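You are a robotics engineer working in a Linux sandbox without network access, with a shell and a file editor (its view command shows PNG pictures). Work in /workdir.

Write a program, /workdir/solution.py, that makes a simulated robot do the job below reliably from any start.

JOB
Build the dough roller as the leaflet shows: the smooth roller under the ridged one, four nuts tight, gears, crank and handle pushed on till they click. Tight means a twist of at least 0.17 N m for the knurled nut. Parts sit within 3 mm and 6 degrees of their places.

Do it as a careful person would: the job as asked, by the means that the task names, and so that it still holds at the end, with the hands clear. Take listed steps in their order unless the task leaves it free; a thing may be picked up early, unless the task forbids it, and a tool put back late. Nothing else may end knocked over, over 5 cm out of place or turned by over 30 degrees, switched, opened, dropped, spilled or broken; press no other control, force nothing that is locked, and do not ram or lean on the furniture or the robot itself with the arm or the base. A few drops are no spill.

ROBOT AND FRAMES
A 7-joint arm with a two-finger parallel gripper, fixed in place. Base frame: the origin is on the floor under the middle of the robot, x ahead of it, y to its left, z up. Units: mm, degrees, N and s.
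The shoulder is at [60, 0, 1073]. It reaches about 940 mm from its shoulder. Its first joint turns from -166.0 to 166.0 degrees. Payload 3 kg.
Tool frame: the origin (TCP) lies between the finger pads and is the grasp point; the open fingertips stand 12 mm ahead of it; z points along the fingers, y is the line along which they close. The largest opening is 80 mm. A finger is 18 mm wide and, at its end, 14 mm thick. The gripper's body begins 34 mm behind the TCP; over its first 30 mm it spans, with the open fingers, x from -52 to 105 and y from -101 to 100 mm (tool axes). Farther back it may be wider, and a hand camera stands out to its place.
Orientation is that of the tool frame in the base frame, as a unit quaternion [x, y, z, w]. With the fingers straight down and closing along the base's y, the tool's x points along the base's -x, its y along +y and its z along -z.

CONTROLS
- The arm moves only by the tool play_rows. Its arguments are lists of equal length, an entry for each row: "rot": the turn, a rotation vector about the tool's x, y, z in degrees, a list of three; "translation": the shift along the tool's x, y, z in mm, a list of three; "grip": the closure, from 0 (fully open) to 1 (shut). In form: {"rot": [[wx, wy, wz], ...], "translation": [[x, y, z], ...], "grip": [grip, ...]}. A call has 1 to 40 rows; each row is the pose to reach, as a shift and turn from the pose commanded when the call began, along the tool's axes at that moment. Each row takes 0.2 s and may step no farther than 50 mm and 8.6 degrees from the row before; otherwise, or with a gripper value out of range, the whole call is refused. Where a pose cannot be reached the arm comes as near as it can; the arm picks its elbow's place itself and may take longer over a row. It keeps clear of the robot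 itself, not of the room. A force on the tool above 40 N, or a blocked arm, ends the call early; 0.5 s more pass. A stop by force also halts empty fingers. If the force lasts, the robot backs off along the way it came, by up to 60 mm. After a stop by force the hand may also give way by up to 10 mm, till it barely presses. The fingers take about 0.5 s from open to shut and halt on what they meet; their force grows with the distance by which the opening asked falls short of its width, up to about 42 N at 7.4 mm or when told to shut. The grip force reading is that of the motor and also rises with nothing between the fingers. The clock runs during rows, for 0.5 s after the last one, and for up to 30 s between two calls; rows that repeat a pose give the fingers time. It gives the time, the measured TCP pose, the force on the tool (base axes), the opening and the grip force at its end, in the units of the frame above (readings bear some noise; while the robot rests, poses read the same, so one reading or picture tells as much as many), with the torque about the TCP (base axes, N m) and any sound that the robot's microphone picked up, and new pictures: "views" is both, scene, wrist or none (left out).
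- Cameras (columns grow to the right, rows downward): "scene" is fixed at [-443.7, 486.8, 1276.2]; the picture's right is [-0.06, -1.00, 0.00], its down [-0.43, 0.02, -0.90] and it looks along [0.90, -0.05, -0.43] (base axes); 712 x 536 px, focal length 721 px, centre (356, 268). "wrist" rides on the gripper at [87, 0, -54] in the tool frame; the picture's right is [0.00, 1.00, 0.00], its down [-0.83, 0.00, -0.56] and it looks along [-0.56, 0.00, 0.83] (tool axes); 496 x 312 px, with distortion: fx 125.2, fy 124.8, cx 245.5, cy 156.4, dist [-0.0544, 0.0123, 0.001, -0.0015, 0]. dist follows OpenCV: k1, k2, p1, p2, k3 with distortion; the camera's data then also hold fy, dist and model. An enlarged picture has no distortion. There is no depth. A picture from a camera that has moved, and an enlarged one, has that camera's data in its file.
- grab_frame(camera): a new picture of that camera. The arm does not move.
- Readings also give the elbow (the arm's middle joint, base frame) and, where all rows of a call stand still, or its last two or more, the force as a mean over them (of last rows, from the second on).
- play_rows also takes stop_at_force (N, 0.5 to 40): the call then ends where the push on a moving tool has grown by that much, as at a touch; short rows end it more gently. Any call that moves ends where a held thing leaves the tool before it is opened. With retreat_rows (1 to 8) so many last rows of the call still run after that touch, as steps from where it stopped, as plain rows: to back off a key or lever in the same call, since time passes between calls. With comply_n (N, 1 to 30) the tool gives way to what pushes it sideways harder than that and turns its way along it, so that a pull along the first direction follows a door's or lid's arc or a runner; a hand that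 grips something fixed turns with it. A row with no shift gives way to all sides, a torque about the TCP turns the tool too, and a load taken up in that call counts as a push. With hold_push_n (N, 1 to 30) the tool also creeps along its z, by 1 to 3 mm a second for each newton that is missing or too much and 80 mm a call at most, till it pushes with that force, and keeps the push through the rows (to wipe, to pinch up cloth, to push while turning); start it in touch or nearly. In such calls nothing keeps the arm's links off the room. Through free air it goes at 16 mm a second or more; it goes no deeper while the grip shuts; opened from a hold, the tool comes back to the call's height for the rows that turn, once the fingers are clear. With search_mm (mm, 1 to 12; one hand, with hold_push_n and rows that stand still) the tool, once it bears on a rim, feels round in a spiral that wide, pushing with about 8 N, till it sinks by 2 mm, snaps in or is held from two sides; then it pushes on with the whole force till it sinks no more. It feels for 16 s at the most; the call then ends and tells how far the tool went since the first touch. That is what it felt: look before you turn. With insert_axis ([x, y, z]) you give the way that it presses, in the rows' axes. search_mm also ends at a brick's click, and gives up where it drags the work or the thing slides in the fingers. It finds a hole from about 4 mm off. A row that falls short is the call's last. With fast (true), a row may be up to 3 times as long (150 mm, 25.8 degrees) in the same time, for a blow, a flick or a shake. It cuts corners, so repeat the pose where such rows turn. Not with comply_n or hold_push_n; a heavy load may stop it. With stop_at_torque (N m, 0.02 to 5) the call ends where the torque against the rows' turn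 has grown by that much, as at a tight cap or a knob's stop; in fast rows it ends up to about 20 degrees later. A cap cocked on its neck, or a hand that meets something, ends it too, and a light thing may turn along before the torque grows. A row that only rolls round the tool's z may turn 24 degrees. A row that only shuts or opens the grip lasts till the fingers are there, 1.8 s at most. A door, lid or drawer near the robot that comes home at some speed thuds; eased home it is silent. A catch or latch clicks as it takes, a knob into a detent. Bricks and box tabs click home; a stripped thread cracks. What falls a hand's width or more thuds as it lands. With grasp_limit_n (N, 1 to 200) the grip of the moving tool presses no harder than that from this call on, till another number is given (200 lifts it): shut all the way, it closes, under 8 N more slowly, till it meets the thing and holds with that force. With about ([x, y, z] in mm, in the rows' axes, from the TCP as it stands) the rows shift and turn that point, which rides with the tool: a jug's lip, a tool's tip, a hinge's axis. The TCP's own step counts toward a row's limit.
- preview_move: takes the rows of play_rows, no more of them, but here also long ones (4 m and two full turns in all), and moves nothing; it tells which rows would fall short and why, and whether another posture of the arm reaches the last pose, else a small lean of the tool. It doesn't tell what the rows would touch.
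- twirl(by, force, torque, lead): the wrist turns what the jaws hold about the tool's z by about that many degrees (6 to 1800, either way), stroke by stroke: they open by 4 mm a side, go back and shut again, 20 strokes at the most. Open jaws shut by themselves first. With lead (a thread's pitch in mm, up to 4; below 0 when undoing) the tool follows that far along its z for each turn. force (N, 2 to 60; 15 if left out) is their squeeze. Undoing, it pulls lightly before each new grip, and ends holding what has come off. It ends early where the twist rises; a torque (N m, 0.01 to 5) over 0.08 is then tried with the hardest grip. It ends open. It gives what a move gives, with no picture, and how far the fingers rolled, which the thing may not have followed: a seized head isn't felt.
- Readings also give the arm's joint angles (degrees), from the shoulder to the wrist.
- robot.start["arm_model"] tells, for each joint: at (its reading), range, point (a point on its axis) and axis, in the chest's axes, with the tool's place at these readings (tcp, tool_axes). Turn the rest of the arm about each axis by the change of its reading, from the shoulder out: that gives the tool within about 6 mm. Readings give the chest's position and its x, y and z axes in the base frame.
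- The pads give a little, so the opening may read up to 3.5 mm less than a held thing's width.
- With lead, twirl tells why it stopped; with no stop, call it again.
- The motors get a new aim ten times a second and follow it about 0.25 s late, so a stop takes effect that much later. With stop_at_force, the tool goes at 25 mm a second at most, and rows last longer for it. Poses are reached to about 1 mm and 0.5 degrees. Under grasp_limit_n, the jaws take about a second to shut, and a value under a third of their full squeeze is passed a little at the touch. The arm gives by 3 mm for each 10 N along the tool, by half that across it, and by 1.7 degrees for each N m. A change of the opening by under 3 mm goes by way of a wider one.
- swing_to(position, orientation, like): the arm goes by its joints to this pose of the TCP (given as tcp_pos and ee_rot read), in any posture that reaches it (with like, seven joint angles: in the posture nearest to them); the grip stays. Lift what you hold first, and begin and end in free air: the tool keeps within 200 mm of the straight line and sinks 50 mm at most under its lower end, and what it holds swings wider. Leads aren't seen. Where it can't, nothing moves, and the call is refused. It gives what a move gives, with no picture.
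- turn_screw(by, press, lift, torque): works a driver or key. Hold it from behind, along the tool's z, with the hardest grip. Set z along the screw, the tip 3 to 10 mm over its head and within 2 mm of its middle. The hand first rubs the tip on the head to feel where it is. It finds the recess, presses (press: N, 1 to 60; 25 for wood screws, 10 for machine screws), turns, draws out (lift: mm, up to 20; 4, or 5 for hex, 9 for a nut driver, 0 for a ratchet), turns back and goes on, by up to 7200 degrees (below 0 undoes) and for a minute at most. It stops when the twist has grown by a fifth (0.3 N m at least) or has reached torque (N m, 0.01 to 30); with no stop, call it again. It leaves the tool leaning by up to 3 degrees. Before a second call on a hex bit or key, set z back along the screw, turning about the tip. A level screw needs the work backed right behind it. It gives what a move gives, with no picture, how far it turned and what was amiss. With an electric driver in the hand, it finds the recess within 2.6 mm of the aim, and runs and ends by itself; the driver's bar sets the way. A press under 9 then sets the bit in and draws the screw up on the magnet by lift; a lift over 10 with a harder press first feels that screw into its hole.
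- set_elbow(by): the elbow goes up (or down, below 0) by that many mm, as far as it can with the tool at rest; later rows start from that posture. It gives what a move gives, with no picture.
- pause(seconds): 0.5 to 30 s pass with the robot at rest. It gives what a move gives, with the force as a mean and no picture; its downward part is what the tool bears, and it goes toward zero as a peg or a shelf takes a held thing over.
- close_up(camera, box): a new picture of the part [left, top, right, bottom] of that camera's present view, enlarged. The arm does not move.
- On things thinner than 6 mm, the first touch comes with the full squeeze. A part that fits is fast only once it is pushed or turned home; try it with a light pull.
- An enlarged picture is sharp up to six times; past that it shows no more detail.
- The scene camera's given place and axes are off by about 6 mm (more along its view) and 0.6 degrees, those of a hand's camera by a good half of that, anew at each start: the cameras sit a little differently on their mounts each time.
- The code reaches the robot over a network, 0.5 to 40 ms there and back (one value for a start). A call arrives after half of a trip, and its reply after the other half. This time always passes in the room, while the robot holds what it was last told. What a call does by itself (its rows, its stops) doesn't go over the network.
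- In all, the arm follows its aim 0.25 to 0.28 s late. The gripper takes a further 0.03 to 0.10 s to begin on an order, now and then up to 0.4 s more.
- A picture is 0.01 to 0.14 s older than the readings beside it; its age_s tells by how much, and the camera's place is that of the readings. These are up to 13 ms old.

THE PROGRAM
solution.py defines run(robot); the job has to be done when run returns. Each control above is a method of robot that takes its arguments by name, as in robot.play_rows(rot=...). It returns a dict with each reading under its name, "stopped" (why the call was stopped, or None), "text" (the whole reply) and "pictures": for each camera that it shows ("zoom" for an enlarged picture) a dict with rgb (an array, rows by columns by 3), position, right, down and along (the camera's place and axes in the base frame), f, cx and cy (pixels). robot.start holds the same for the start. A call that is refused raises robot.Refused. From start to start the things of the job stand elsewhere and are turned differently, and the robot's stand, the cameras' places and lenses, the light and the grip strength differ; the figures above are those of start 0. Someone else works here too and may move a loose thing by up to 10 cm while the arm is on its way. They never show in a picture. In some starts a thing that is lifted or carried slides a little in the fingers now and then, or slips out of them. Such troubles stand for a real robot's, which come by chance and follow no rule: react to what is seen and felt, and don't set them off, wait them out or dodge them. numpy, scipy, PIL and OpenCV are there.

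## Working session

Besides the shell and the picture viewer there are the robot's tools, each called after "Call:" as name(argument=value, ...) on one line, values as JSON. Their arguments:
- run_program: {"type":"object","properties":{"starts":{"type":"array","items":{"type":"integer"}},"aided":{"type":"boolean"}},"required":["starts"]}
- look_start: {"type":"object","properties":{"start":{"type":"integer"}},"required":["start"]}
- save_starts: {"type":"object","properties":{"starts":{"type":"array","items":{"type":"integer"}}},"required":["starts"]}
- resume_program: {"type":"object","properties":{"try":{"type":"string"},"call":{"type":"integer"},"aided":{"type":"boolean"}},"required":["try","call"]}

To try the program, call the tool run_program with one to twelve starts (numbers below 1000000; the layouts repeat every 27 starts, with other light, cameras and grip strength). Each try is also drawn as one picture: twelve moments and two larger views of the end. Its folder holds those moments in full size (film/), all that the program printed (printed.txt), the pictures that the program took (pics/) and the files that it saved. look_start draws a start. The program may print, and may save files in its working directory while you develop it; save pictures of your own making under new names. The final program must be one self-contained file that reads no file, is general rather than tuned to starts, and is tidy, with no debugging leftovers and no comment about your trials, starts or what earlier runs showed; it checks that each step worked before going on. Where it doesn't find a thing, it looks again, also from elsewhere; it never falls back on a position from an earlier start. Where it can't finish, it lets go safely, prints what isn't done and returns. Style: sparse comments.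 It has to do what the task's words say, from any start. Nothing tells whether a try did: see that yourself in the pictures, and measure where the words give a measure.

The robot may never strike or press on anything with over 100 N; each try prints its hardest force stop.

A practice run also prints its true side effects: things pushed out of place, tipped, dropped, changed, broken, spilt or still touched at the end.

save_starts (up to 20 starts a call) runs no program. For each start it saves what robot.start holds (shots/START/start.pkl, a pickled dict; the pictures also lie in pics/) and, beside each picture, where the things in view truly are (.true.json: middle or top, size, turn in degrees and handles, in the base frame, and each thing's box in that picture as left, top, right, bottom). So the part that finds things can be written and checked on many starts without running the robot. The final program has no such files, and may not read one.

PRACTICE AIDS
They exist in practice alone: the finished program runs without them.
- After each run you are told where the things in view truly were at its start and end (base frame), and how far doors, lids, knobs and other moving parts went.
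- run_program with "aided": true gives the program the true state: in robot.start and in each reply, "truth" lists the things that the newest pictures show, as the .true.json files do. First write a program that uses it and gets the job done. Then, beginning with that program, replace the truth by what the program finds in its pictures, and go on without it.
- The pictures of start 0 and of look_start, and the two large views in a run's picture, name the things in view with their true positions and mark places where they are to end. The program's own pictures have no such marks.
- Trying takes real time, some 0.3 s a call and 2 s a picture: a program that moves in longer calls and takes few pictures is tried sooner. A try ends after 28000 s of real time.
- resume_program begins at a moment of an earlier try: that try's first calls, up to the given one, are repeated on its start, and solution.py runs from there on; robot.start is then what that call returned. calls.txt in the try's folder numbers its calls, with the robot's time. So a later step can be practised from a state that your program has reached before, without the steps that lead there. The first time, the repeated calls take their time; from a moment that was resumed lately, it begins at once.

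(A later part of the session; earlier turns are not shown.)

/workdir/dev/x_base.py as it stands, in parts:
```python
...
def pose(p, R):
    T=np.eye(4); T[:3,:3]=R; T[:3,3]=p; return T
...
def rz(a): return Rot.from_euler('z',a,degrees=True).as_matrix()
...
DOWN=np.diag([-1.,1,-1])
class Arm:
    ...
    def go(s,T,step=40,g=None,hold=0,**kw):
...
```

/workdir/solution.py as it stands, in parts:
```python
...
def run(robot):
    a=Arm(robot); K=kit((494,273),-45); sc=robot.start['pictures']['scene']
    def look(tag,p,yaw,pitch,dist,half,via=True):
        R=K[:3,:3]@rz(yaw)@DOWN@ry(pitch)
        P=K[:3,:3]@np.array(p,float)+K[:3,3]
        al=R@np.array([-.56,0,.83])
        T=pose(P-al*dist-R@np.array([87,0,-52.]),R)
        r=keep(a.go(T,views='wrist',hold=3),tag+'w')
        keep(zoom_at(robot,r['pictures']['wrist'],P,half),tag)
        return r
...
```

Call:
run_program(starts=[2])

```text
start 2: the program ran to its end; ended at 79 s after 61 calls; force stops 0; side effects: none; picture: runs/004_start2/film.png
truly, at the start (base frame, mm): feed block middle [406.0, 632.0, 790.0], turned -4.0 degrees; outlet ramp middle [499.0, 557.0, 777.0], turned 45.0 degrees; tall block middle [102.0, 448.0, 779.0], turned -72.0 degrees; tall block middle [166.0, 647.0, 748.0], turned -3.0 degrees; middle block middle [515.0, 451.0, 773.0], turned -170.0 degrees; middle block middle [191.0, 403.0, 773.0], turned -103.0 degrees; cap block middle [259.0, 337.0, 764.0], turned -45.0 degrees; cap block middle [346.0, 539.0, 764.0], turned -175.0 degrees; smooth roller middle [388.0, 181.0, 774.0], turned -135.0 degrees; ridged roller middle [555.0, 14.0, 774.0], turned -135.0 degrees; guard plate middle [281.0, 479.0, 772.0], turned -45.0 degrees; gear middle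 [658.0, 55.0, 772.0], turned -135.0 degrees; gear middle [711.0, 108.0, 772.0], turned -135.0 degrees; roller crank middle [748.0, 31.0, 771.0], turned -135.0 degrees; crank handle middle [698.0, -37.0, 767.0], turned -135.0 degrees; knurled nut middle [614.0, 133.0, 759.0], turned -122.0 degrees
truly, at the end (base frame, mm): feed block middle [406.0, 632.0, 790.0], turned -4.0 degrees; outlet ramp middle [499.0, 557.0, 777.0], turned 45.0 degrees; tall block middle [102.0, 448.0, 779.0], turned -72.0 degrees; tall block middle [166.0, 647.0, 748.0], turned -3.0 degrees; middle block middle [515.0, 451.0, 773.0], turned -170.0 degrees; middle block middle [191.0, 403.0, 773.0], turned -103.0 degrees; cap block middle [259.0, 337.0, 764.0], turned -45.0 degrees; cap block middle [346.0, 539.0, 764.0], turned -175.0 degrees; smooth roller middle [388.0, 181.0, 774.0], turned -135.0 degrees; ridged roller middle [555.0, 14.0, 774.0], turned -135.0 degrees; guard plate middle [281.0, 479.0, 772.0], turned -45.0 degrees; gear middle [658.0, 55.0, 772.0], turned -135.0 degrees; gear middle [711.0, 108.0, 772.0], turned -135.0 degrees; roller crank middle [748.0, 31.0, 771.0], turned -135.0 degrees; crank handle middle [698.0, -37.0, 767.0], turned -135.0 degrees; knurled nut middle [614.0, 133.0, 759.0], turned -122.0 degrees
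.8, -33.8, 108.9, 3.6, 58.5, -44.0] None t 38.3 2.41
go [775.04  57.65 853.26] err [-2.14 -2.35 -1.36] [-0.19 -0.21  0.05] F [0.5, -0.4, -0.1] w 79.6 0.0 J [19.5, 72.2, -27.3, 37.7, 7.5, 96.6, -40.7] None t 40.7 3.02
go [728.38  51.35 875.61] err [-0.88 -2.65 -0.31] [-0.23  0.25 -0.02] F [-0.6, -1.0, 0.4] w 79.6 0.0 J [42.4, 42.9, -42.9, 100.7, 33.5, 47.0, 30.3] None t 44.4 3.92
go [695.29 -34.36 839.49] err [-0.89 -3.14 -1.19] [-0.12  0.21 -0.03] F [0.7, 0.0, 0.5] w 79.6 0.1 J [35.9, 41.4, -40.8, 109.1, 36.2, 39.4, 20.0] None t 46.2 2.27
go [641.4   71.86 858.32] err [-3.2  -0.06 -0.42] [-0.07  0.22  0.1 ] F [0.5, -1.0, -0.4] w 79.6 0.0 J [57.1, 33.8, -47.6, 123.3, 31.6, 31.2, 34.0] None t 48.3 2.34
go [681.64  78.8  836.44] err [ 0.16 -1.2  -0.04] [-0.02  0.11 -0.05] F [-0.8, -0.7, 0.8] w 79.6 0.0 J [33.9, 46.7, -28.6, 89.2, 6.6, 69.2, -39.0] None t 51.9 2.98
go [625.2  143.98 829.88] err [-2.3  -1.18  1.32] [0.14 0.12 0.17] F [-0.3, -0.1, -0.2] w 79.6 0.1 J [41.2, 33.1, -26.8, 113.0, 13.0, 46.5, -37.4] None t 53.8 2.54
go [ 450.  200. 1050.] err [-2.6 -1.4  6.3] [ 0.04 -0.11  0.23] F [0.3, 1.0, 0.0] w 79.6 0.1 J [54.1, -20.5, -25.6, 140.6, -10.4, 58.3, -9.4] None t 56.0 3.36
go [472.49 530.09 966.78] err [ 2.21 -1.39  1.32] [-0.17  0.25  0.25] F [0.3, -0.2, -0.8] w 79.6 0.0 J [62.4, 34.2, -14.1, 83.9, 9.3, 73.3, 1.8] None t 59.0 3.41
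go [498.95 509.15 924.2 ] err [-0.15 -0.25  1.8 ] [-0.16  0.   -0.16] F [0.0, 0.1, -0.4] w 79.6 0.1 J [56.6, 30.6, -8.5, 97.6, 5.6, 52.2, -44.3] None t 61.4 2.64
go [451.55 556.55 924.2 ] err [ 0.55 -0.55 -0.4 ] [-0.23  0.11  0.  ] F [0.2, -1.6, -0.1] w 79.6 0.0 J [73.5, 33.9, -22.0, 95.2, 15.3, 53.8, 45.7] None t 65.1 3.78
go [284.95 482.56 888.59] err [-0.25  1.54  0.21] [ 0.03 -0.06  0.05] F [0.8, 0.4, 0.2] w 79.6 0.0 J [76.4, 19.9, -13.0, 118.9, 11.0, 56.4, 11.3] None t 67.5 2.75
go [187.23 387.72 860.05] err [ 0.07 -0.42 -0.25] [-0.06  0.19  0.05] F [-1.1, -0.6, 0.5] w 79.6 0.1 J [80.1, 1.0, -8.1, 158.0, 1.8, 16.3, -4.7] None t 69.8 2.34
go [214.1  397.01 858.32] err [-0.5   0.09 -0.22] [0.1  0.15 0.1 ] F [-0.8, 0.1, -0.2] w 79.6 0.1 J [69.6, 4.8, -1.7, 150.1, 21.6, 27.9, -116.3] None t 73.4 3.47
go [275.18 320.7  850.32] err [-0.28 -0.1   0.08] [ 0.03 -0.08 -0.16] F [0.1, -0.5, -0.3] w 79.6 0.1 J [63.3, 0.7, -6.5, 158.5, 28.9, 21.0, -105.3] None t 75.5 2.18
go [168.59 669.74 834.53] err [-0.99 -0.44  1.77] [ 0.16 -0.03 -0.11] F [0.4, -1.0, -0.7] w 79.6 0.1 J [89.6, 52.7, -12.3, 71.2, 8.3, 77.0, -8.1] None t 78.7 3.22
```

```bash
cd /workdir; cat > dev/ld.py <<'E'
import pickle,numpy as np,cv2,sys
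def load(run): return pickle.load(open(f'/workdir/runs/{run}/log.pkl','rb'))
def pic(r): return list(r['pictures'].values())[0]
def sheet(ims,cols,sc,out='/workdir/pics/a.jpg',labels=None):
    h=max(i.shape[0] for i in ims); w=max(i.shape[1] for i in ims); o=[]
    for k,i in enumerate(ims):
        c=np.zeros((h,w,3),np.uint8); c[:i.shape[0],:i.shape[1]]=i[...,::-1]
        c=cv2.resize(c,None,fx=sc,fy=sc,interpolation=cv2.INTER_CUBIC if sc>1 else cv2.INTER_AREA)
        if labels: cv2.putText(c,str(labels[k]),(4,14),0,.5,(0,255,255),1)
        o.append(c)
    while len(o)%cols: o.append(np.zeros_like(o[0]))
    cv2.imwrite(out,np.vstack([np.hstack(o[i:i+cols]) for i in range(0,len(o),cols)]),[cv2.IMWRITE_JPEG_QUALITY,92])
E
cd dev; python3 -c "
from ld import *
L=dict(load('004_start2'))
t=['hand0','hand1','hand2','fing0','fing1','fing2']
sheet([pic(L[k])['rgb'] if k[0]=='h' else cv2.resize(pic(L[k])['rgb'],(712,448)) for k in t],3,.9,labels=t)
t=['sm0','sm1','rr0','rr1','cr0','cr1','ha0','ge0','ge1','nut','ramp0','ramp1','ramp2','guard','mid0','mid1','cap0','tall0']
sheet([pic(L[k])['rgb'] for k in t],3,1,'/workdir/pics/b.jpg',labels=t)
"; head -12 ../runs/004_start2/printed.txt | cut -c1-70
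```

```text
go [200. 380. 900.] err [-0.4 -0.5  3.4] [-0.12 -0.1  -0.02] F [0.1, 0
go [200. 380. 900.] err [ 0.  -0.2 -0.4] [0.   0.   0.14] F [0.6, 0.1,
go [200. 380. 900.] err [ 0.4 -0.5  0.5] [-0.11  0.01  0.21] F [0.4, 1
go [ 250.  380. 1050.] err [ 1.3 -2.7  0.4] [ 0.06 -0.15  0.18] F [0.2
go [ 563.16  203.84 1033.9 ] err [ 0.14 -0.54 -1.1 ] [ 0.06 -0.15  0.0
go [ 494.    215.22 1047.51] err [ 0.1  -0.32  0.29] [ 0.01  0.22 -0.0
go [ 467.81  246.81 1051.65] err [ 0.89 -0.31 -0.05] [-0.2  -0.15  0.1
go [361.21 140.21 987.07] err [ 1.29 -1.21 -1.57] [ 0.19 -0.    0.07] 
go [ 436.22  273.   1047.51] err [ 0.88 -0.5  -0.31] [-0.24 -0.13  0.0
go [ 424.84  342.16 1033.9 ] err [ 0.06 -1.16  1.2 ] [ 0.15  0.06 -0.0
go [ 497.64  269.36 1054.44] err [ 1.16 -0.26 -1.14] [-0.2  -0.04  0.1
go [402.65 195.8  917.55] err [0.85 0.1  1.55] [-0.16 -0.09 -0.18] F [
```

View /workdir/pics/a.jpg

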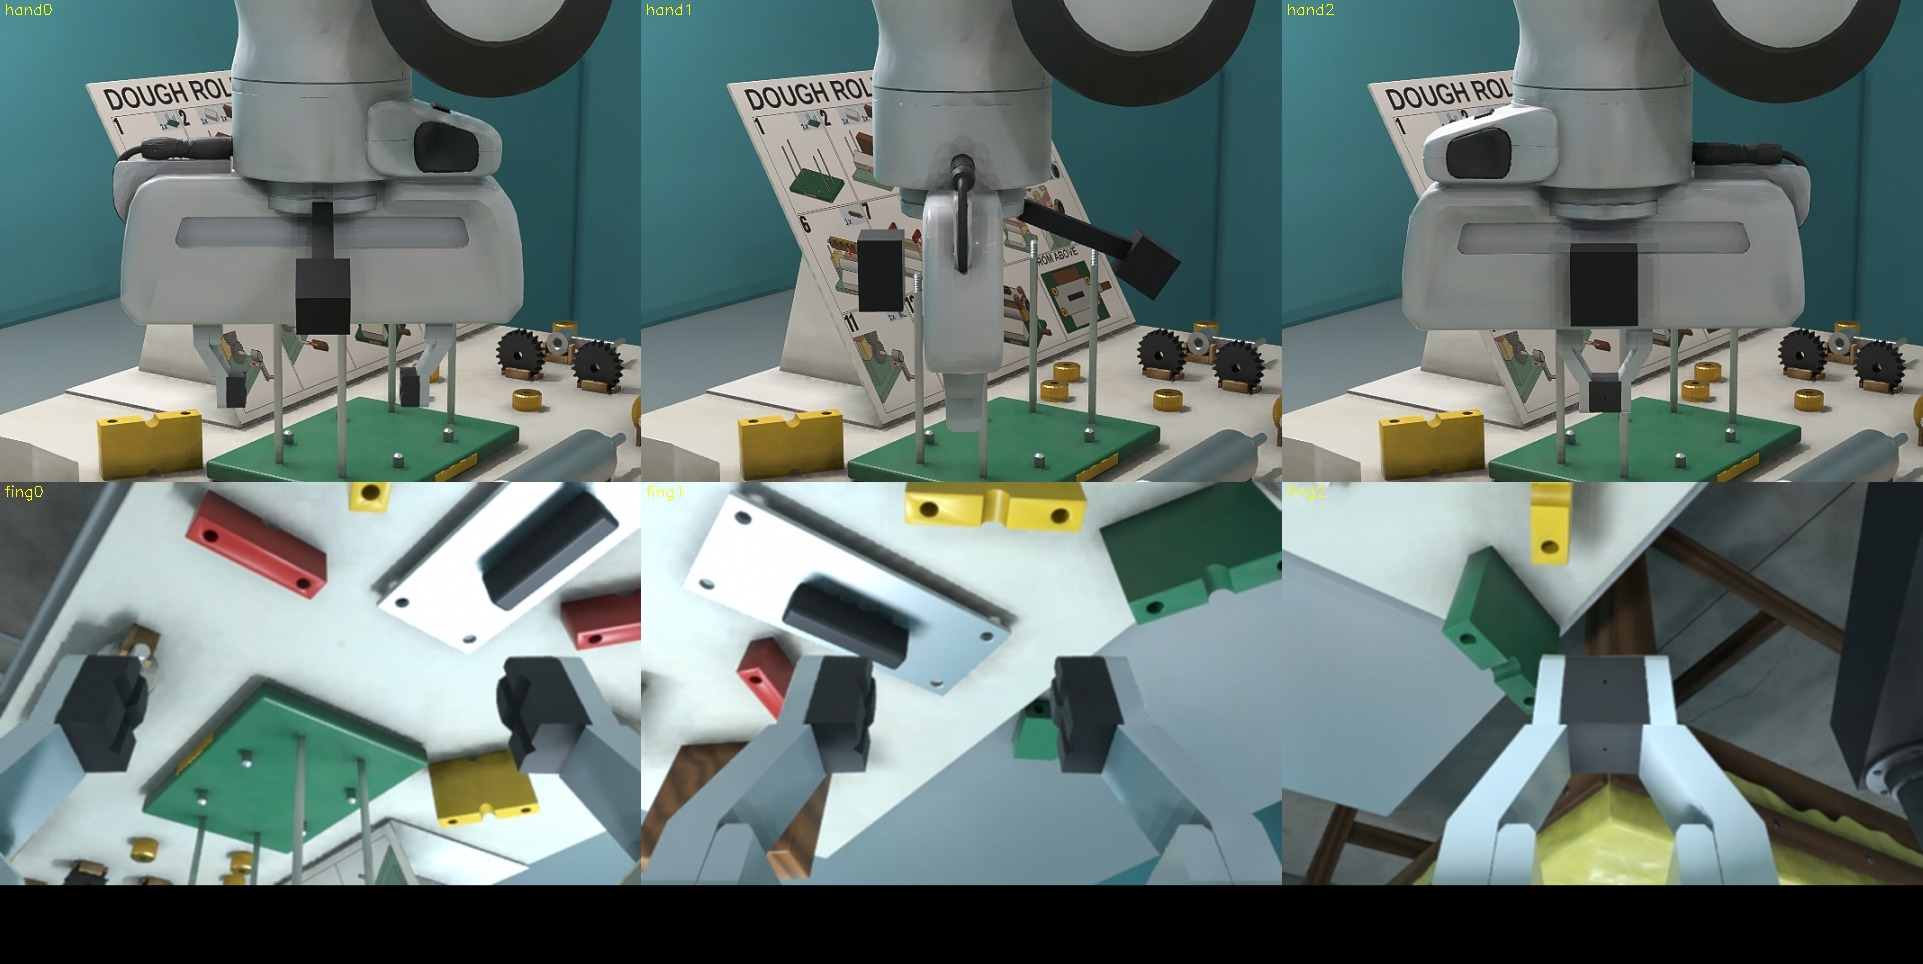

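View /workdir/pics/b.jpg

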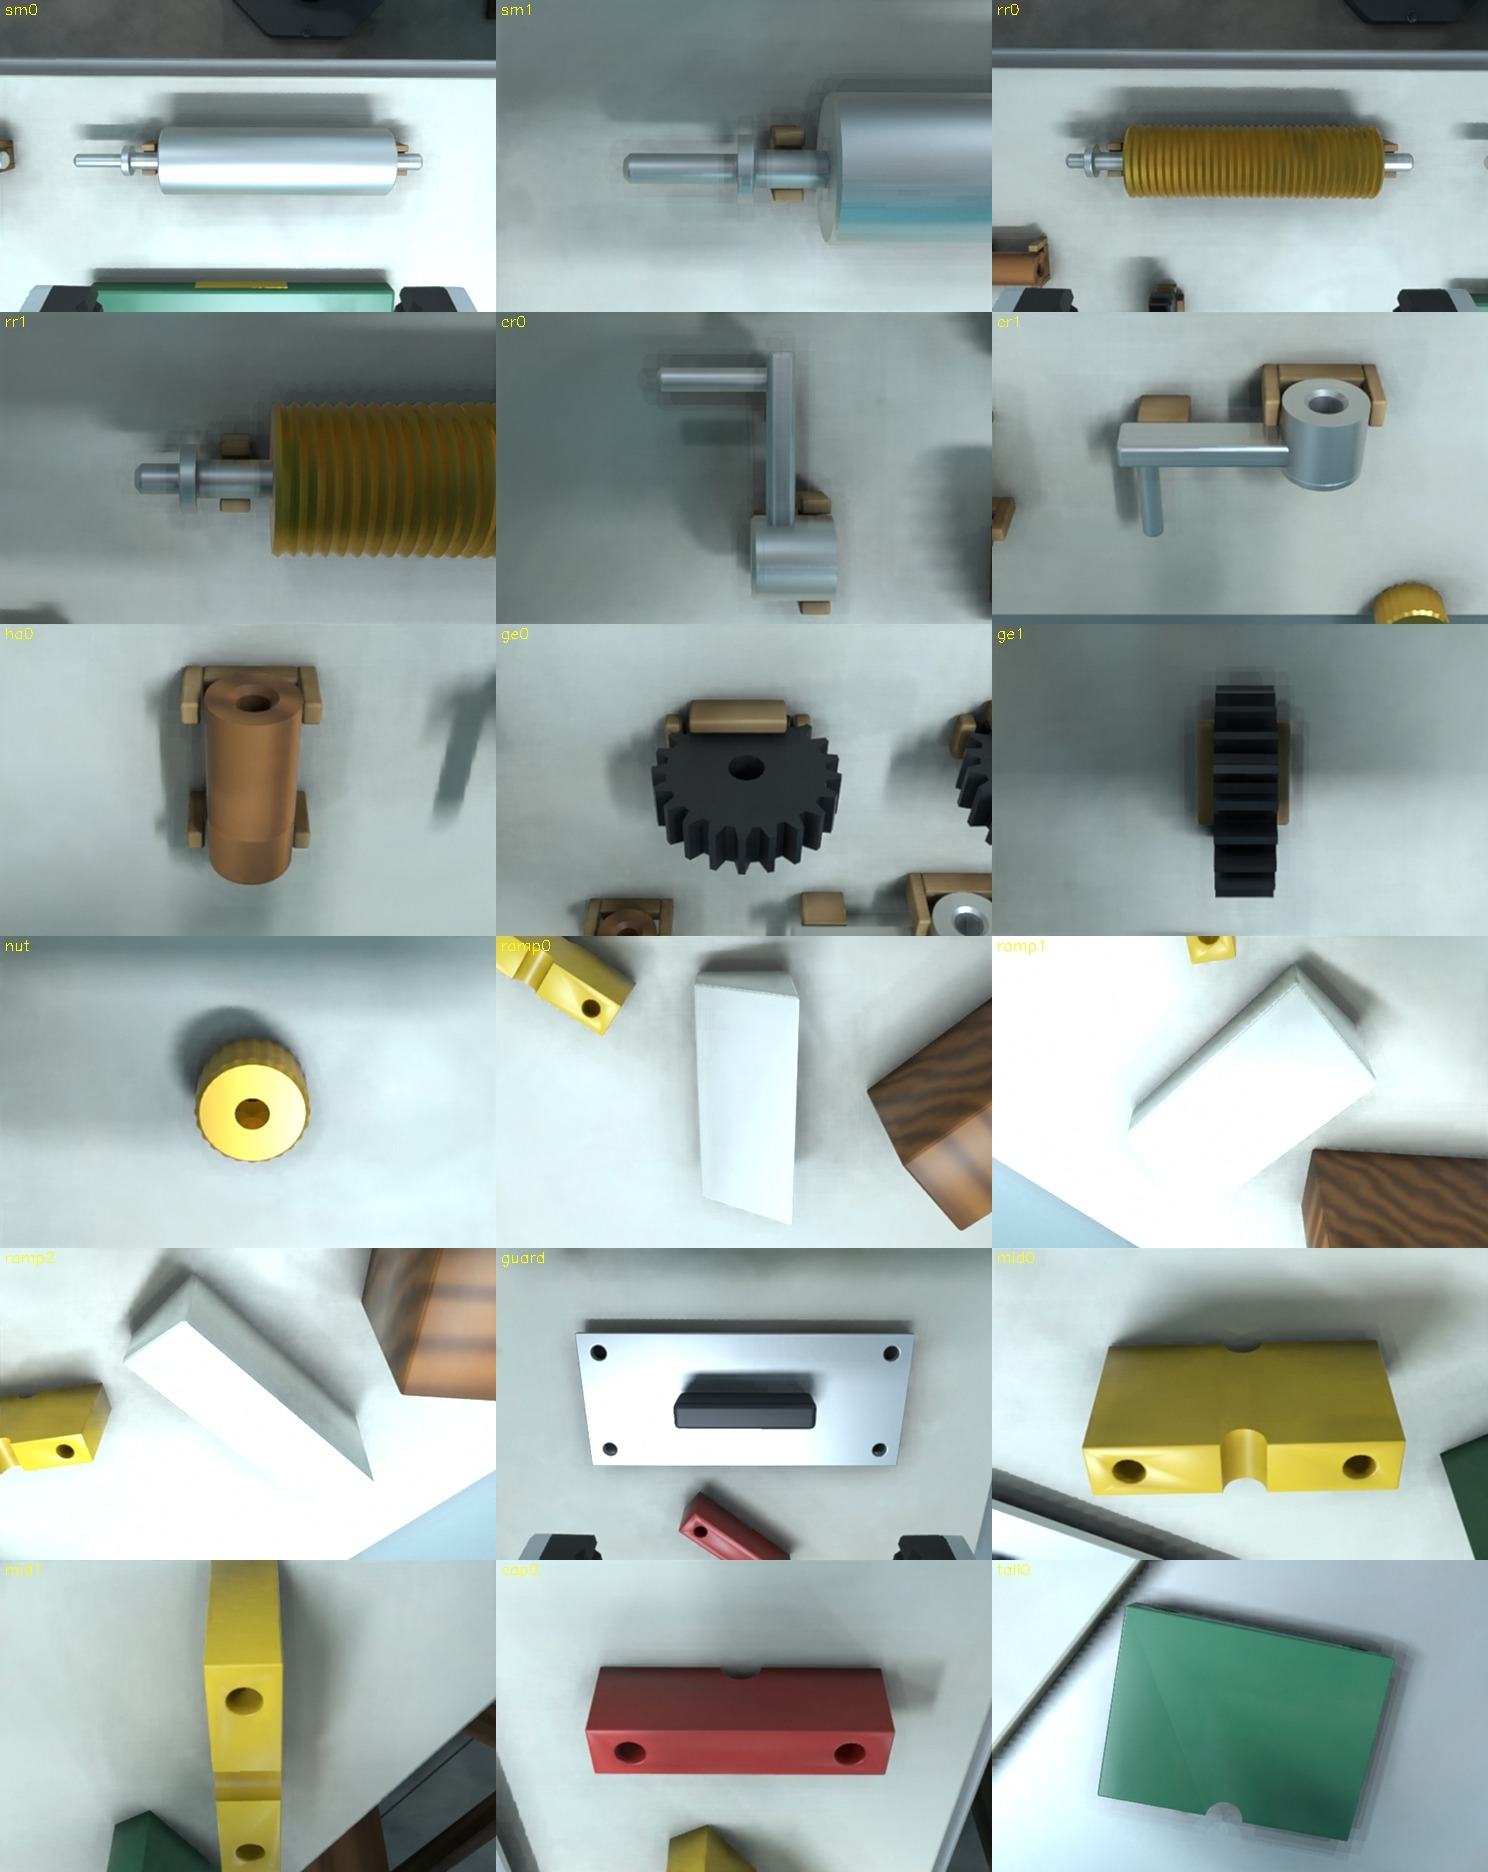

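```bash
cd /workdir/dev; python3 -c "
from ld import *
from scipy.spatial.transform import Rotation as R
np.set_printoptions(precision=2,suppress=True)
L=load('004_start2')
for (t,r),(t2,r2) in list(zip(L[9::2],L[10::2]))[:9]:
    c=pic(r); M=R.from_quat(r['ee_rot']).as_matrix(); C=np.c_[c['right'],c['down'],c['along']]; z=pic(r2); Z=np.c_[z['right'],z['down'],z['along']]
    print(t,M.T@(c['position']-r['tcp_pos']),R.from_matrix(M.T@C).as_rotvec(degrees=True), z['position']-c['position'],R.from_matrix(Z.T@C).as_rotvec(degrees=True), list(r2.keys()) if t=='base0w' else '')
L=dict(L)
t=['base%d'%i for i in (0,2,3,5)]
sheet([pic(L[k])['rgb'] for k in t],2,1.2,labels=t)
"
```

```text
base0w [ 86.13  -0.24 -52.02] [-26.7  -26.73  86.99] [0.  0.1 0. ] [-0.01 -0.    0.  ] ['stopped', '3.20 times; it has an f, cx and cy of its own', 'pictures']
base1w [ 85.84   0.11 -52.3 ] [-26.64 -26.82  87.04] [0. 0. 0.] [ 0. -0.  0.] 
base2w [ 85.86   0.22 -52.35] [-26.69 -26.82  86.97] [0. 0. 0.] [ 0. -0.  0.] 
base3w [ 86.66   0.43 -52.19] [-26.8  -26.86  86.99] [0. 0. 0.] [-0.01  0.    0.  ] 
base4w [ 86.16   0.68 -52.4 ] [-26.8  -26.89  87.04] [0. 0. 0.] [-0. -0.  0.] 
base5w [ 87.1    0.34 -52.01] [-26.87 -26.8   87.01] [0. 0. 0.] [ 0.   -0.    0.01] 
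base6w [ 86.48   0.38 -52.07] [-27.   -26.96  87.06] [0. 0. 0.] [ 0.   -0.    0.01] 
sm0w [ 85.71   0.56 -52.26] [-26.73 -26.89  87.07] [0. 0. 0.] [0. 0. 0.] 
sm1w [ 85.39   0.35 -52.41] [-26.76 -26.88  87.08] [0. 0. 0.] [ 0. -0.  0.] 
```

```bash
cd /workdir; cat dev/x_base.py - > solution.py <<'E'
def run(robot):
    print('begin',time.strftime('%X'))
    a=Arm(robot)
    def still(n):
        r=robot.pause(seconds=n); print('   ',np.array(r['tcp_pos'])-a.cmd[:3,3],r['time_s'],r['wrist_force'])
    for P in ([500,200,1000],[650,100,950],[653,100,950],[653,101,950],[653,101,951],[652,101,951],[652,101,900]):
        a.go(pose(P,DOWN))
        for i in range(3): still(.5)
    a.go(pose([300,300,1000],DOWN),step=50)
    for i in range(4):
        a.go(a.cmd)
    a.go(pose([600,100,1000],rz(90)@DOWN),step=120,fast=True)
    for i in range(3): still(.5)
    print(robot.preview_move(rot=[[0,0,0]],translation=[[0,600,0]],grip=[0]))
    print('end',time.strftime('%X'))
E
```

```text
(no output)
```

Call:
run_program(starts=[3,4,7,11])

```text
start 3: the program ran to its end; ended at 41 s after 38 calls; force stops 0; side effects: none; picture: runs/005_start3/film.png
truly, at the start (base frame, mm): feed block middle [297.0, 754.0, 790.0], turned -31.0 degrees; outlet ramp middle [418.0, 693.0, 777.0], turned 57.0 degrees; tall block middle [68.0, 515.0, 779.0], turned 28.0 degrees; tall block middle [269.0, 404.0, 779.0], turned 148.0 degrees; middle block middle [222.0, 723.0, 773.0], turned -152.0 degrees; middle block middle [105.0, 688.0, 769.0], turned 48.0 degrees; cap block middle [382.0, 535.0, 764.0], turned 2.0 degrees; cap block middle [201.0, 492.0, 764.0], turned -19.0 degrees; smooth roller middle [352.0, 288.0, 774.0], turned -135.0 degrees; ridged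 roller middle [519.0, 121.0, 774.0], turned -135.0 degrees; guard plate middle [245.0, 585.0, 772.0], turned -45.0 degrees; gear middle [622.0, 161.0, 772.0], turned -135.0 degrees; gear middle [675.0, 215.0, 772.0], turned -135.0 degrees; roller crank middle [713.0, 137.0, 771.0], turned -135.0 degrees; crank handle middle [662.0, 69.0, 767.0], turned -135.0 degrees; knurled nut middle [498.0, 535.0, 759.0], turned -169.0 degrees
truly, at the end (base frame, mm): feed block middle [297.0, 754.0, 790.0], turned -31.0 degrees; outlet ramp middle [418.0, 693.0, 777.0], turned 57.0 degrees; tall block middle [68.0, 515.0, 779.0], turned 28.0 degrees; tall block middle [269.0, 404.0, 779.0], turned 148.0 degrees; middle block middle [222.0, 723.0, 773.0], turned -152.0 degrees; middle block middle [105.0, 688.0, 769.0], turned 48.0 degrees; cap block middle [382.0, 535.0, 764.0], turned 2.0 degrees; cap block middle [201.0, 492.0, 764.0], turned -19.0 degrees; smooth roller middle [352.0, 288.0, 774.0], turned -135.0 degrees; ridged roller middle [519.0, 121.0, 774.0], turned -135.0 degrees; guard plate middle [245.0, 585.0, 772.0], turned -45.0 degrees; gear middle [622.0, 161.0, 772.0], turned -135.0 degrees; gear middle [675.0, 215.0, 772.0], turned -135.0 degrees; roller crank middle [713.0, 137.0, 771.0], turned -135.0 degrees; crank handle middle [662.0, 69.0, 767.0], turned -135.0 degrees; knurled nut middle [498.0, 535.0, 759.0], turned -169.0 degrees
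0.] F [0.3, -0.7, 0.1] w 79.9 0.1 J [17.9, 17.4, -8.6, 114.5, 3.4, 48.4, 7.4] None t 15.1 0.62
    [ 0.   0.2 -0.4] 16.1 [0.0, 0.2, 0.5]
    [-0.1  0.2 -0.4] 17.1 [0.1, 0.0, 0.3]
    [-0.1  0.2 -0.4] 18.1 [0.0, -0.2, -0.2]
go [653. 101. 951.] err [ 0.   0.3 -0.4] [0. 0. 0.] F [-0.3, 0.1, 0.1] w 79.9 0.0 J [17.8, 17.3, -8.6, 114.5, 3.4, 48.5, 7.4] None t 18.9 1.17
    [-0.1  0.3 -0.5] 19.9 [0.6, 0.5, -0.4]
    [-0.1  0.3 -0.5] 20.9 [0.0, -0.1, -0.4]
    [-0.1  0.3 -0.5] 21.9 [-0.5, 0.1, 0.2]
go [652. 101. 951.] err [-0.2  0.1 -0.3] [0. 0. 0.] F [0.5, -0.7, -0.8] w 79.9 0.0 J [17.9, 17.1, -8.6, 114.8, 3.4, 48.4, 7.4] None t 22.6 0.55
    [-0.1  0.1 -0.4] 23.6 [0.0, 0.7, 0.5]
    [-0.1  0.1 -0.4] 24.7 [-0.4, 0.2, -0.7]
    [-0.1  0.1 -0.4] 25.7 [-0.5, 0.8, 0.5]
go [652. 101. 900.] err [0.4 1.  0.1] [0.   0.11 0.  ] F [0.7, 0.1, 0.1] w 79.9 0.0 J [17.4, 22.0, -7.9, 115.9, 4.4, 42.4, 6.8] None t 26.6 0.66
    [0.3 1.  0.4] 27.6 [0.3, -0.1, 0.4]
    [0.3 1.  0.4] 28.6 [0.5, 1.0, -0.5]
    [0.3 1.  0.4] 29.7 [-0.5, 0.2, 0.3]
go [ 300.  300. 1000.] err [ 0.3 -2.  -0.3] [ 0.11 -0.34  0.  ] F [0.2, -1.0, -0.7] w 79.9 0.1 J [40.5, -23.8, 11.0, 154.2, 5.5, 49.2, 47.0] None t 32.0 2.46
go [ 300.  300. 1000.] err [ 0.3 -1.5 -0.3] [ 0.    0.   -0.11] F [0.2, -0.9, 0.4] w 79.9 0.1 J [40.6, -23.6, 10.8, 154.1, 5.7, 49.3, 46.7] None t 32.7 0.54
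go [ 300.  300. 1000.] err [ 0.4 -1.5 -0.3] [ 0.    0.   -0.11] F [1.0, -0.4, 0.3] w 79.9 0.1 J [40.6, -23.6, 10.8, 154.1, 5.7, 49.3, 46.7] None t 33.5 0.57
go [ 300.  300. 1000.] err [ 0.4 -1.5 -0.3] [ 0.    0.   -0.11] F [0.1, 0.3, 0.5] w 79.9 0.1 J [40.6, -23.6, 10.8, 154.1, 5.7, 49.3, 46.7] None t 34.2 0.59
go [ 300.  300. 1000.] err [ 0.4 -1.5 -0.3] [ 0.    0.   -0.11] F [-0.1, -1.0, -0.6] w 79.9 0.1 J [40.6, -23.6, 10.8, 154.1, 5.7, 49.3, 46.7] None t 35.0 0.6
go [ 600.  100. 1000.] err [ 0.6 -1.3  1.5] [-0.08  0.08 -0.32] F [1.0, -0.6, -0.1] w 79.9 0.0 J [30.1, 5.2, -20.0, 123.3, 2.1, 52.0, -81.4] None t 38.1 2.76
    [ 0.4 -1.   1.6] 39.1 [-0.6, 1.4, -0.6]
    [ 0.4 -1.   1.6] 40.1 [-0.2, -0.8, -0.1]
    [ 0.4 -1.   1.6] 41.1 [-0.3, 0.3, -0.1]
{'stopped': None, 'text': 'would fall short: row 1 (row 1: joint 2, 4 at its end (1 is at the shoulder); short by 244.0 mm and 0.0 degrees; no clear posture reaches the last pose from here)', 'would fall short': 'row 1 (row 1: joint 2, 4 at its end (1 is at the shoulder); short by 244.0 mm and 0.0 degrees; no clear posture reaches the last pose from here)', 'pictures': {}}
end 19:13:51

start 4: the program ran to its end; ended at 40 s after 38 calls; force stops 0; side effects: none; picture: runs/005_start4/film.png
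truly, at the start (base frame, mm): feed block middle [496.0, 637.0, 790.0], turned 103.0 degrees; outlet ramp middle [402.0, 722.0, 777.0], turned -44.0 degrees; tall block middle [121.0, 666.0, 767.0], turned 33.0 degrees; tall block middle [253.0, 460.0, 779.0], turned 36.0 degrees; middle block middle [155.0, 586.0, 773.0], turned -15.0 degrees; middle block middle [316.0, 769.0, 773.0], turned -47.0 degrees; cap block middle [204.0, 667.0, 764.0], turned -90.0 degrees; cap block middle [493.0, 277.0, 764.0], turned 45.0 degrees; smooth roller middle [423.0, 288.0, 774.0], turned -135.0 degrees; ridged roller middle [590.0, 121.0, 774.0], turned -135.0 degrees; guard plate middle [316.0, 585.0, 772.0], turned -45.0 degrees; gear middle [693.0, 162.0, 772.0], turned -135.0 degrees; gear middle [746.0, 215.0, 772.0], turned -135.0 degrees; roller crank middle [784.0, 137.0, 771.0], turned -135.0 degrees; crank handle middle [733.0, 70.0, 767.0], turned -135.0 degrees; knurled nut middle [535.0, 106.0, 759.0], turned -120.0 degrees
truly, at the end (base frame, mm): feed block middle [496.0, 637.0, 790.0], turned 103.0 degrees; outlet ramp middle [402.0, 722.0, 777.0], turned -44.0 degrees; tall block middle [121.0, 666.0, 767.0], turned 33.0 degrees; tall block middle [253.0, 460.0, 779.0], turned 36.0 degrees; middle block middle [155.0, 586.0, 773.0], turned -15.0 degrees; middle block middle [316.0, 769.0, 773.0], turned -47.0 degrees; cap block middle [204.0, 667.0, 764.0], turned -90.0 degrees; cap block middle [493.0, 277.0, 764.0], turned 45.0 degrees; smooth roller middle [423.0, 288.0, 774.0], turned -135.0 degrees; ridged roller middle [590.0, 121.0, 774.0], turned -135.0 degrees; guard plate middle [316.0, 585.0, 772.0], turned -45.0 degrees; gear middle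 [693.0, 162.0, 772.0], turned -135.0 degrees; gear middle [746.0, 215.0, 772.0], turned -135.0 degrees; roller crank middle [784.0, 137.0, 771.0], turned -135.0 degrees; crank handle middle [733.0, 70.0, 767.0], turned -135.0 degrees; knurled nut middle [535.0, 106.0, 759.0], turned -120.0 degrees
.2, 21.8, -37.8, 114.0, 17.3, 49.8, -2.0] None t 14.8 0.49
    [ 1.1 -1.  -2.4] 15.8 [0.1, -0.8, -0.5]
    [ 1.1 -1.  -2.4] 16.8 [0.6, 0.7, 0.2]
    [ 1.1 -1.  -2.4] 17.8 [0.2, 0.1, 0.5]
go [653. 101. 951.] err [ 0.5 -1.1 -0.8] [ 0.    0.   -0.11] F [0.2, 0.2, 0.9] w 79.8 0.0 J [45.3, 21.4, -37.9, 114.1, 17.0, 50.0, -1.9] None t 18.5 0.52
    [ 0.5 -1.3 -1. ] 19.5 [0.0, 0.3, 1.7]
    [ 0.5 -1.3 -0.9] 20.5 [-0.2, 0.0, 1.0]
    [ 0.5 -1.3 -0.9] 21.5 [0.0, 0.1, 0.3]
go [652. 101. 951.] err [ 0.2  0.  -0.9] [0. 0. 0.] F [0.1, 0.0, 0.0] w 79.8 0.0 J [45.5, 21.3, -37.9, 114.3, 16.9, 49.9, -1.7] None t 22.2 0.49
    [ 0.3  0.  -1. ] 23.2 [0.6, -0.2, -0.7]
    [ 0.3  0.  -0.9] 24.2 [0.6, 0.2, 0.6]
    [ 0.3  0.  -0.9] 25.2 [0.1, 0.5, 0.2]
go [652. 101. 900.] err [-0.5 -0.2 -0.8] [ 0.    0.   -0.11] F [-0.6, -0.6, -0.7] w 79.8 0.1 J [42.9, 26.2, -34.6, 115.5, 21.0, 44.4, -4.3] None t 26.1 0.6
    [-0.7  0.1 -1. ] 27.2 [0.7, 0.0, 0.3]
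    [-0.6  0.1 -1. ] 28.2 [0.5, 0.8, -0.4]
    [-0.6  0.1 -1. ] 29.2 [-0.2, 0.0, 0.4]
go [ 300.  300. 1000.] err [-3.2 -3.4  0.2] [ 0.11 -0.34  0.  ] F [-0.6, -0.2, -1.1] w 79.8 0.1 J [68.1, -25.1, -17.0, 154.7, -9.7, 49.8, 58.9] None t 31.5 1.38
go [ 300.  300. 1000.] err [-2.8 -3.2  0.3] [ 0.    0.   -0.11] F [0.5, -0.1, 0.7] w 79.8 0.0 J [68.2, -25.0, -17.2, 154.5, -9.4, 49.9, 58.5] None t 32.2 0.49
go [ 300.  300. 1000.] err [-2.8 -3.2  0.4] [ 0.    0.   -0.11] F [0.5, 0.6, 0.4] w 79.8 0.1 J [68.2, -25.0, -17.2, 154.5, -9.4, 49.9, 58.5] None t 32.9 0.46
go [ 300.  300. 1000.] err [-2.8 -3.2  0.4] [ 0.    0.   -0.11] F [0.3, -0.5, -0.1] w 79.8 0.0 J [68.2, -25.0, -17.2, 154.5, -9.4, 49.9, 58.5] None t 33.6 0.53
go [ 300.  300. 1000.] err [-2.8 -3.2  0.4] [ 0.    0.   -0.11] F [-0.2, 0.3, 0.0] w 79.8 0.0 J [68.2, -25.0, -17.2, 154.5, -9.4, 49.9, 58.5] None t 34.4 1.19
go [ 600.  100. 1000.] err [ 0.4 -1.   1. ] [-0.   -0.16 -0.32] F [0.7, -0.4, -0.1] w 79.8 0.0 J [69.3, 9.6, -60.3, 123.2, 10.7, 52.4, -87.6] None t 37.3 2.1
    [ 0.  -0.6  0.6] 38.3 [-0.1, -0.4, 0.9]
    [ 0.  -0.6  0.7] 39.3 [-0.1, -0.1, 0.7]
    [ 0.  -0.6  0.6] 40.3 [-0.6, 0.3, 0.0]
{'stopped': None, 'text': 'would fall short: row 1 (row 1: joint 2, 4 at its end (1 is at the shoulder); short by 245.0 mm and 0.0 degrees; no clear posture reaches the last pose from here)', 'would fall short': 'row 1 (row 1: joint 2, 4 at its end (1 is at the shoulder); short by 245.0 mm and 0.0 degrees; no clear posture reaches the last pose from here)', 'pictures': {}}
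end 19:13:47

start 7: the program ran to its end; ended at 41 s after 38 calls; force stops 0; side effects: none; picture: runs/005_start7/film.png
truly, at the start (base frame, mm): feed block middle [264.0, 733.0, 790.0], turned 158.0 degrees; outlet ramp middle [404.0, 599.0, 777.0], turned -166.0 degrees; tall block middle [182.0, 623.0, 779.0], turned -71.0 degrees; tall block middle [113.0, 512.0, 779.0], turned 110.0 degrees; middle block middle [23.0, 559.0, 761.0], turned -125.0 degrees; middle block middle [449.0, 514.0, 773.0], turned -6.0 degrees; cap block middle [240.0, 366.0, 764.0], turned 75.0 degrees; cap block middle [376.0, 450.0, 764.0], turned -28.0 degrees; smooth roller middle [388.0, 252.0, 774.0], turned -135.0 degrees; ridged roller middle [555.0, 85.0, 774.0], turned -135.0 degrees; guard plate middle [281.0, 549.0, 772.0], turned -45.0 degrees; gear middle [658.0, 126.0, 772.0], turned -135.0 degrees; gear middle [711.0, 179.0, 772.0], turned -135.0 degrees; roller crank middle [748.0, 101.0, 771.0], turned -135.0 degrees; crank handle middle [698.0, 34.0, 767.0], turned -135.0 degrees; knurled nut middle [647.0, 313.0, 759.0], turned 120.0 degrees
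truly, at the end (base frame, mm): feed block middle [264.0, 733.0, 790.0], turned 158.0 degrees; outlet ramp middle [404.0, 599.0, 777.0], turned -166.0 degrees; tall block middle [182.0, 623.0, 779.0], turned -71.0 degrees; tall block middle [113.0, 512.0, 779.0], turned 110.0 degrees; middle block middle [23.0, 559.0, 761.0], turned -125.0 degrees; middle block middle [449.0, 514.0, 773.0], turned -6.0 degrees; cap block middle [240.0, 366.0, 764.0], turned 75.0 degrees; cap block middle [376.0, 450.0, 764.0], turned -28.0 degrees; smooth roller middle [388.0, 252.0, 774.0], turned -135.0 degrees; ridged roller middle [555.0, 85.0, 774.0], turned -135.0 degrees; guard plate middle [281.0, 549.0, 772.0], turned -45.0 degrees; gear middle [658.0, 126.0, 772.0], turned -135.0 degrees; gear middle [711.0, 179.0, 772.0], turned -135.0 degrees; roller crank middle [748.0, 101.0, 771.0], turned -135.0 degrees; crank handle middle [698.0, 34.0, 767.0], turned -135.0 degrees; knurled nut middle [647.0, 313.0, 759.0], turned 120.0 degrees
.] err [ 0.9  0.1 -1. ] [0. 0. 0.] F [0.6, -0.8, 0.2] w 79.9 0.1 J [26.2, 18.1, -17.4, 114.3, 7.1, 48.5, 4.9] None t 15.4 0.45
    [ 1.   0.1 -1. ] 16.4 [0.1, -0.4, 0.6]
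    [ 1.   0.1 -0.9] 17.4 [-0.5, -0.6, -0.5]
    [ 1.   0.1 -1. ] 18.5 [0.0, 0.0, -0.5]
go [653. 101. 951.] err [ 1.  1. -1.] [0. 0. 0.] F [-0.6, 0.4, 0.6] w 79.9 0.0 J [26.2, 18.1, -17.4, 114.2, 7.1, 48.7, 5.0] None t 19.2 0.58
    [ 1.   0.9 -1.1] 20.2 [-0.3, 0.4, 0.6]
    [ 1.   1.  -1.1] 21.2 [0.5, 0.0, -0.6]
    [ 1.   1.  -1.1] 22.2 [-0.1, 0.0, 0.5]
go [652. 101. 951.] err [ 0.8 -0.3 -1.2] [0. 0. 0.] F [0.7, 0.5, 0.8] w 79.9 0.2 J [26.2, 17.9, -17.4, 114.5, 7.0, 48.6, 4.9] None t 22.9 0.43
    [ 0.9 -0.2 -1.1] 23.9 [0.6, 0.0, -0.2]
    [ 0.9 -0.2 -1.2] 24.9 [0.4, -0.7, -0.2]
    [ 0.9 -0.2 -1.2] 25.9 [0.3, 0.5, 0.2]
go [652. 101. 900.] err [ 0.2 -1.1  0.8] [0. 0. 0.] F [0.5, 0.3, -1.2] w 79.9 0.1 J [27.4, 22.8, -18.5, 115.9, 10.4, 42.9, 2.6] None t 27.0 0.8
    [ 0.2 -1.2  1.1] 28.0 [-0.4, -0.8, 0.9]
    [ 0.2 -1.2  1. ] 29.0 [0.1, 0.8, -0.5]
    [ 0.2 -1.2  1. ] 30.0 [-0.6, -1.0, 0.5]
go [ 300.  300. 1000.] err [-0.6 -0.8  0.3] [ 0.11 -0.11  0.  ] F [0.2, -0.1, -0.1] w 79.9 0.0 J [50.7, -23.3, 0.7, 154.1, 0.2, 49.2, 51.2] None t 32.5 1.66
go [ 300.  300. 1000.] err [-0.3 -0.6  0.4] [0. 0. 0.] F [-0.3, -0.1, -0.8] w 79.9 0.1 J [50.7, -23.3, 0.6, 154.1, 0.3, 49.2, 51.1] None t 33.2 0.51
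go [ 300.  300. 1000.] err [-0.3 -0.6  0.4] [0. 0. 0.] F [-0.8, -0.2, -0.6] w 79.9 0.0 J [50.7, -23.3, 0.6, 154.1, 0.3, 49.2, 51.1] None t 33.9 1.12
go [ 300.  300. 1000.] err [-0.3 -0.6  0.4] [0. 0. 0.] F [-1.0, 0.0, 1.2] w 79.9 0.1 J [50.7, -23.3, 0.6, 154.1, 0.3, 49.2, 51.1] None t 34.6 0.63
go [ 300.  300. 1000.] err [-0.3 -0.6  0.4] [0. 0. 0.] F [0.7, 0.4, -0.2] w 79.9 0.1 J [50.7, -23.3, 0.6, 154.1, 0.3, 49.2, 51.1] None t 35.3 0.67
go [ 600.  100. 1000.] err [-2.   1.1 -1.1] [-0.24 -0.24 -0.4 ] F [0.6, 0.6, -0.6] w 79.9 0.1 J [41.2, 5.5, -31.0, 123.8, 3.9, 51.6, -82.5] None t 38.2 2.1
    [-2.1  1.  -1.1] 39.2 [0.8, -0.8, 0.1]
    [-2.1  1.  -1.1] 40.2 [-0.3, -0.3, -0.5]
    [-2.1  1.  -1.1] 41.2 [0.6, 0.7, -0.3]
{'stopped': None, 'text': 'would fall short: row 1 (row 1: joint 2, 4 at its end (1 is at the shoulder); short by 245.0 mm and 0.0 degrees; no clear posture reaches the last pose from here)', 'would fall short': 'row 1 (row 1: joint 2, 4 at its end (1 is at the shoulder); short by 245.0 mm and 0.0 degrees; no clear posture reaches the last pose from here)', 'pictures': {}}
end 19:13:47

start 11: the program ran to its end; ended at 39 s after 38 calls; force stops 0; side effects: none; picture: runs/005_start11/film.png
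truly, at the start (base frame, mm): feed block middle [183.0, 768.0, 787.0], turned 164.0 degrees; outlet ramp middle [371.0, 643.0, 777.0], turned 64.0 degrees; tall block middle [89.0, 671.0, 775.0], turned 63.0 degrees; tall block middle [320.0, 744.0, 779.0], turned 48.0 degrees; middle block middle [136.0, 506.0, 773.0], turned 145.0 degrees; middle block middle [225.0, 379.0, 773.0], turned 42.0 degrees; cap block middle [112.0, 576.0, 764.0], turned -149.0 degrees; cap block middle [341.0, 499.0, 764.0], turned -65.0 degrees; smooth roller middle [352.0, 287.0, 774.0], turned -135.0 degrees; ridged roller middle [520.0, 120.0, 774.0], turned -135.0 degrees; guard plate middle [245.0, 585.0, 772.0], turned -45.0 degrees; gear middle [622.0, 161.0, 772.0], turned -135.0 degrees; gear middle [675.0, 214.0, 772.0], turned -135.0 degrees; roller crank middle [713.0, 137.0, 771.0], turned -135.0 degrees; crank handle middle [662.0, 69.0, 767.0], turned -135.0 degrees; knurled nut middle [541.0, 275.0, 759.0], turned 57.0 degrees
truly, at the end (base frame, mm): feed block middle [183.0, 768.0, 787.0], turned 164.0 degrees; outlet ramp middle [371.0, 643.0, 777.0], turned 64.0 degrees; tall block middle [89.0, 671.0, 775.0], turned 63.0 degrees; tall block middle [320.0, 744.0, 779.0], turned 48.0 degrees; middle block middle [136.0, 506.0, 773.0], turned 145.0 degrees; middle block middle [225.0, 379.0, 773.0], turned 42.0 degrees; cap block middle [112.0, 576.0, 764.0], turned -149.0 degrees; cap block middle [341.0, 499.0, 764.0], turned -65.0 degrees; smooth roller middle [352.0, 287.0, 774.0], turned -135.0 degrees; ridged roller middle [520.0, 120.0, 774.0], turned -135.0 degrees; guard plate middle [245.0, 585.0, 772.0], turned -45.0 degrees; gear middle [622.0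, 161.0, 772.0], turned -135.0 degrees; gear middle [675.0, 214.0, 772.0], turned -135.0 degrees; roller crank middle [713.0, 137.0, 771.0], turned -135.0 degrees; crank handle middle [662.0, 69.0, 767.0], turned -135.0 degrees; knurled nut middle [541.0, 275.0, 759.0], turned 57.0 degrees
.7] 13.0 [-0.1, 0.3, 0.8]
go [653. 101. 950.] err [1.2 0.2 0.8] [0. 0. 0.] F [-0.5, -0.2, 0.1] w 79.8 0.1 J [23.0, 17.7, -14.0, 114.2, 5.6, 48.7, 5.9] None t 13.7 0.58
    [1.1 0.2 0.8] 14.7 [-0.6, -0.1, 0.1]
    [1.1 0.2 0.8] 15.7 [0.4, -0.7, 0.7]
    [1.2 0.2 0.8] 16.7 [0.5, 0.4, -0.1]
go [653. 101. 951.] err [1.3 0.2 0.9] [0. 0. 0.] F [0.5, -0.6, -0.1] w 79.8 0.0 J [23.0, 17.6, -14.0, 114.2, 5.6, 48.8, 5.9] None t 17.4 0.56
    [1.2 0.2 0.8] 18.4 [0.3, -0.5, -0.1]
    [1.3 0.2 0.8] 19.4 [1.4, -0.3, 1.1]
    [1.3 0.2 0.8] 20.4 [-0.4, 0.1, 1.1]
go [652. 101. 951.] err [0.5 0.1 0.6] [0. 0. 0.] F [-0.2, 0.0, -0.5] w 79.8 0.0 J [23.0, 17.4, -14.0, 114.5, 5.5, 48.7, 6.0] None t 21.2 0.46
    [0.6 0.1 0.6] 22.2 [0.2, 0.2, 0.2]
    [0.6 0.1 0.6] 23.2 [0.3, 0.8, 0.9]
    [0.6 0.1 0.6] 24.2 [-0.9, 0.4, 0.4]
go [652. 101. 900.] err [0.3 0.4 0.1] [0. 0. 0.] F [0.1, 0.2, 0.4] w 79.8 0.0 J [22.2, 22.3, -12.9, 115.9, 7.2, 42.5, 4.9] None t 25.1 0.76
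    [0.2 0.4 0. ] 26.1 [0.4, -0.5, 0.5]
    [ 0.2  0.4 -0.1] 27.1 [-0.4, -0.2, 0.5]
    [0.2 0.4 0. ] 28.1 [-0.9, 0.6, 0.2]
go [ 300.  300. 1000.] err [-1.7  3.1  1.3] [ 0.   -0.11  0.  ] F [1.0, 0.6, 0.8] w 79.8 0.0 J [46.6, -23.1, 5.4, 153.7, 2.6, 49.3, 49.8] None t 30.6 1.91
go [ 300.  300. 1000.] err [-1.3  3.1  1.3] [0. 0. 0.] F [-0.4, 1.2, 0.6] w 79.8 0.0 J [46.6, -23.0, 5.3, 153.6, 2.7, 49.3, 49.7] None t 31.3 1.17
go [ 300.  300. 1000.] err [-1.3  3.1  1.3] [0. 0. 0.] F [0.0, 0.2, -0.9] w 79.8 0.0 J [46.6, -23.0, 5.3, 153.6, 2.7, 49.3, 49.7] None t 32.0 0.56
go [ 300.  300. 1000.] err [-1.3  3.1  1.3] [0. 0. 0.] F [-0.4, -0.5, -0.4] w 79.8 0.1 J [46.6, -23.0, 5.3, 153.6, 2.7, 49.3, 49.7] None t 32.8 0.48
go [ 300.  300. 1000.] err [-1.3  3.1  1.3] [0. 0. 0.] F [-0.8, -0.9, -0.1] w 79.8 0.0 J [46.6, -23.0, 5.3, 153.6, 2.7, 49.3, 49.7] None t 33.5 0.63
go [ 600.  100. 1000.] err [ 0.3 -0.7  0. ] [-0.08 -0.08 -0.32] F [-0.2, -0.3, -0.9] w 79.8 0.1 J [36.4, 5.5, -26.4, 123.4, 3.2, 51.7, -82.2] None t 36.4 2.2
    [ 0.2 -0.2  0.3] 37.4 [0.0, -1.0, -0.3]
    [ 0.2 -0.2  0.3] 38.4 [0.3, -0.6, 0.5]
    [ 0.2 -0.2  0.3] 39.4 [-0.6, 0.4, 0.4]
{'stopped': None, 'text': 'would fall short: row 1 (row 1: joint 2, 4 at its end (1 is at the shoulder); short by 244.0 mm and 0.0 degrees; no clear posture reaches the last pose from here)', 'would fall short': 'row 1 (row 1: joint 2, 4 at its end (1 is at the shoulder); short by 244.0 mm and 0.0 degrees; no clear posture reaches the last pose from here)', 'pictures': {}}
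end 19:13:50
```

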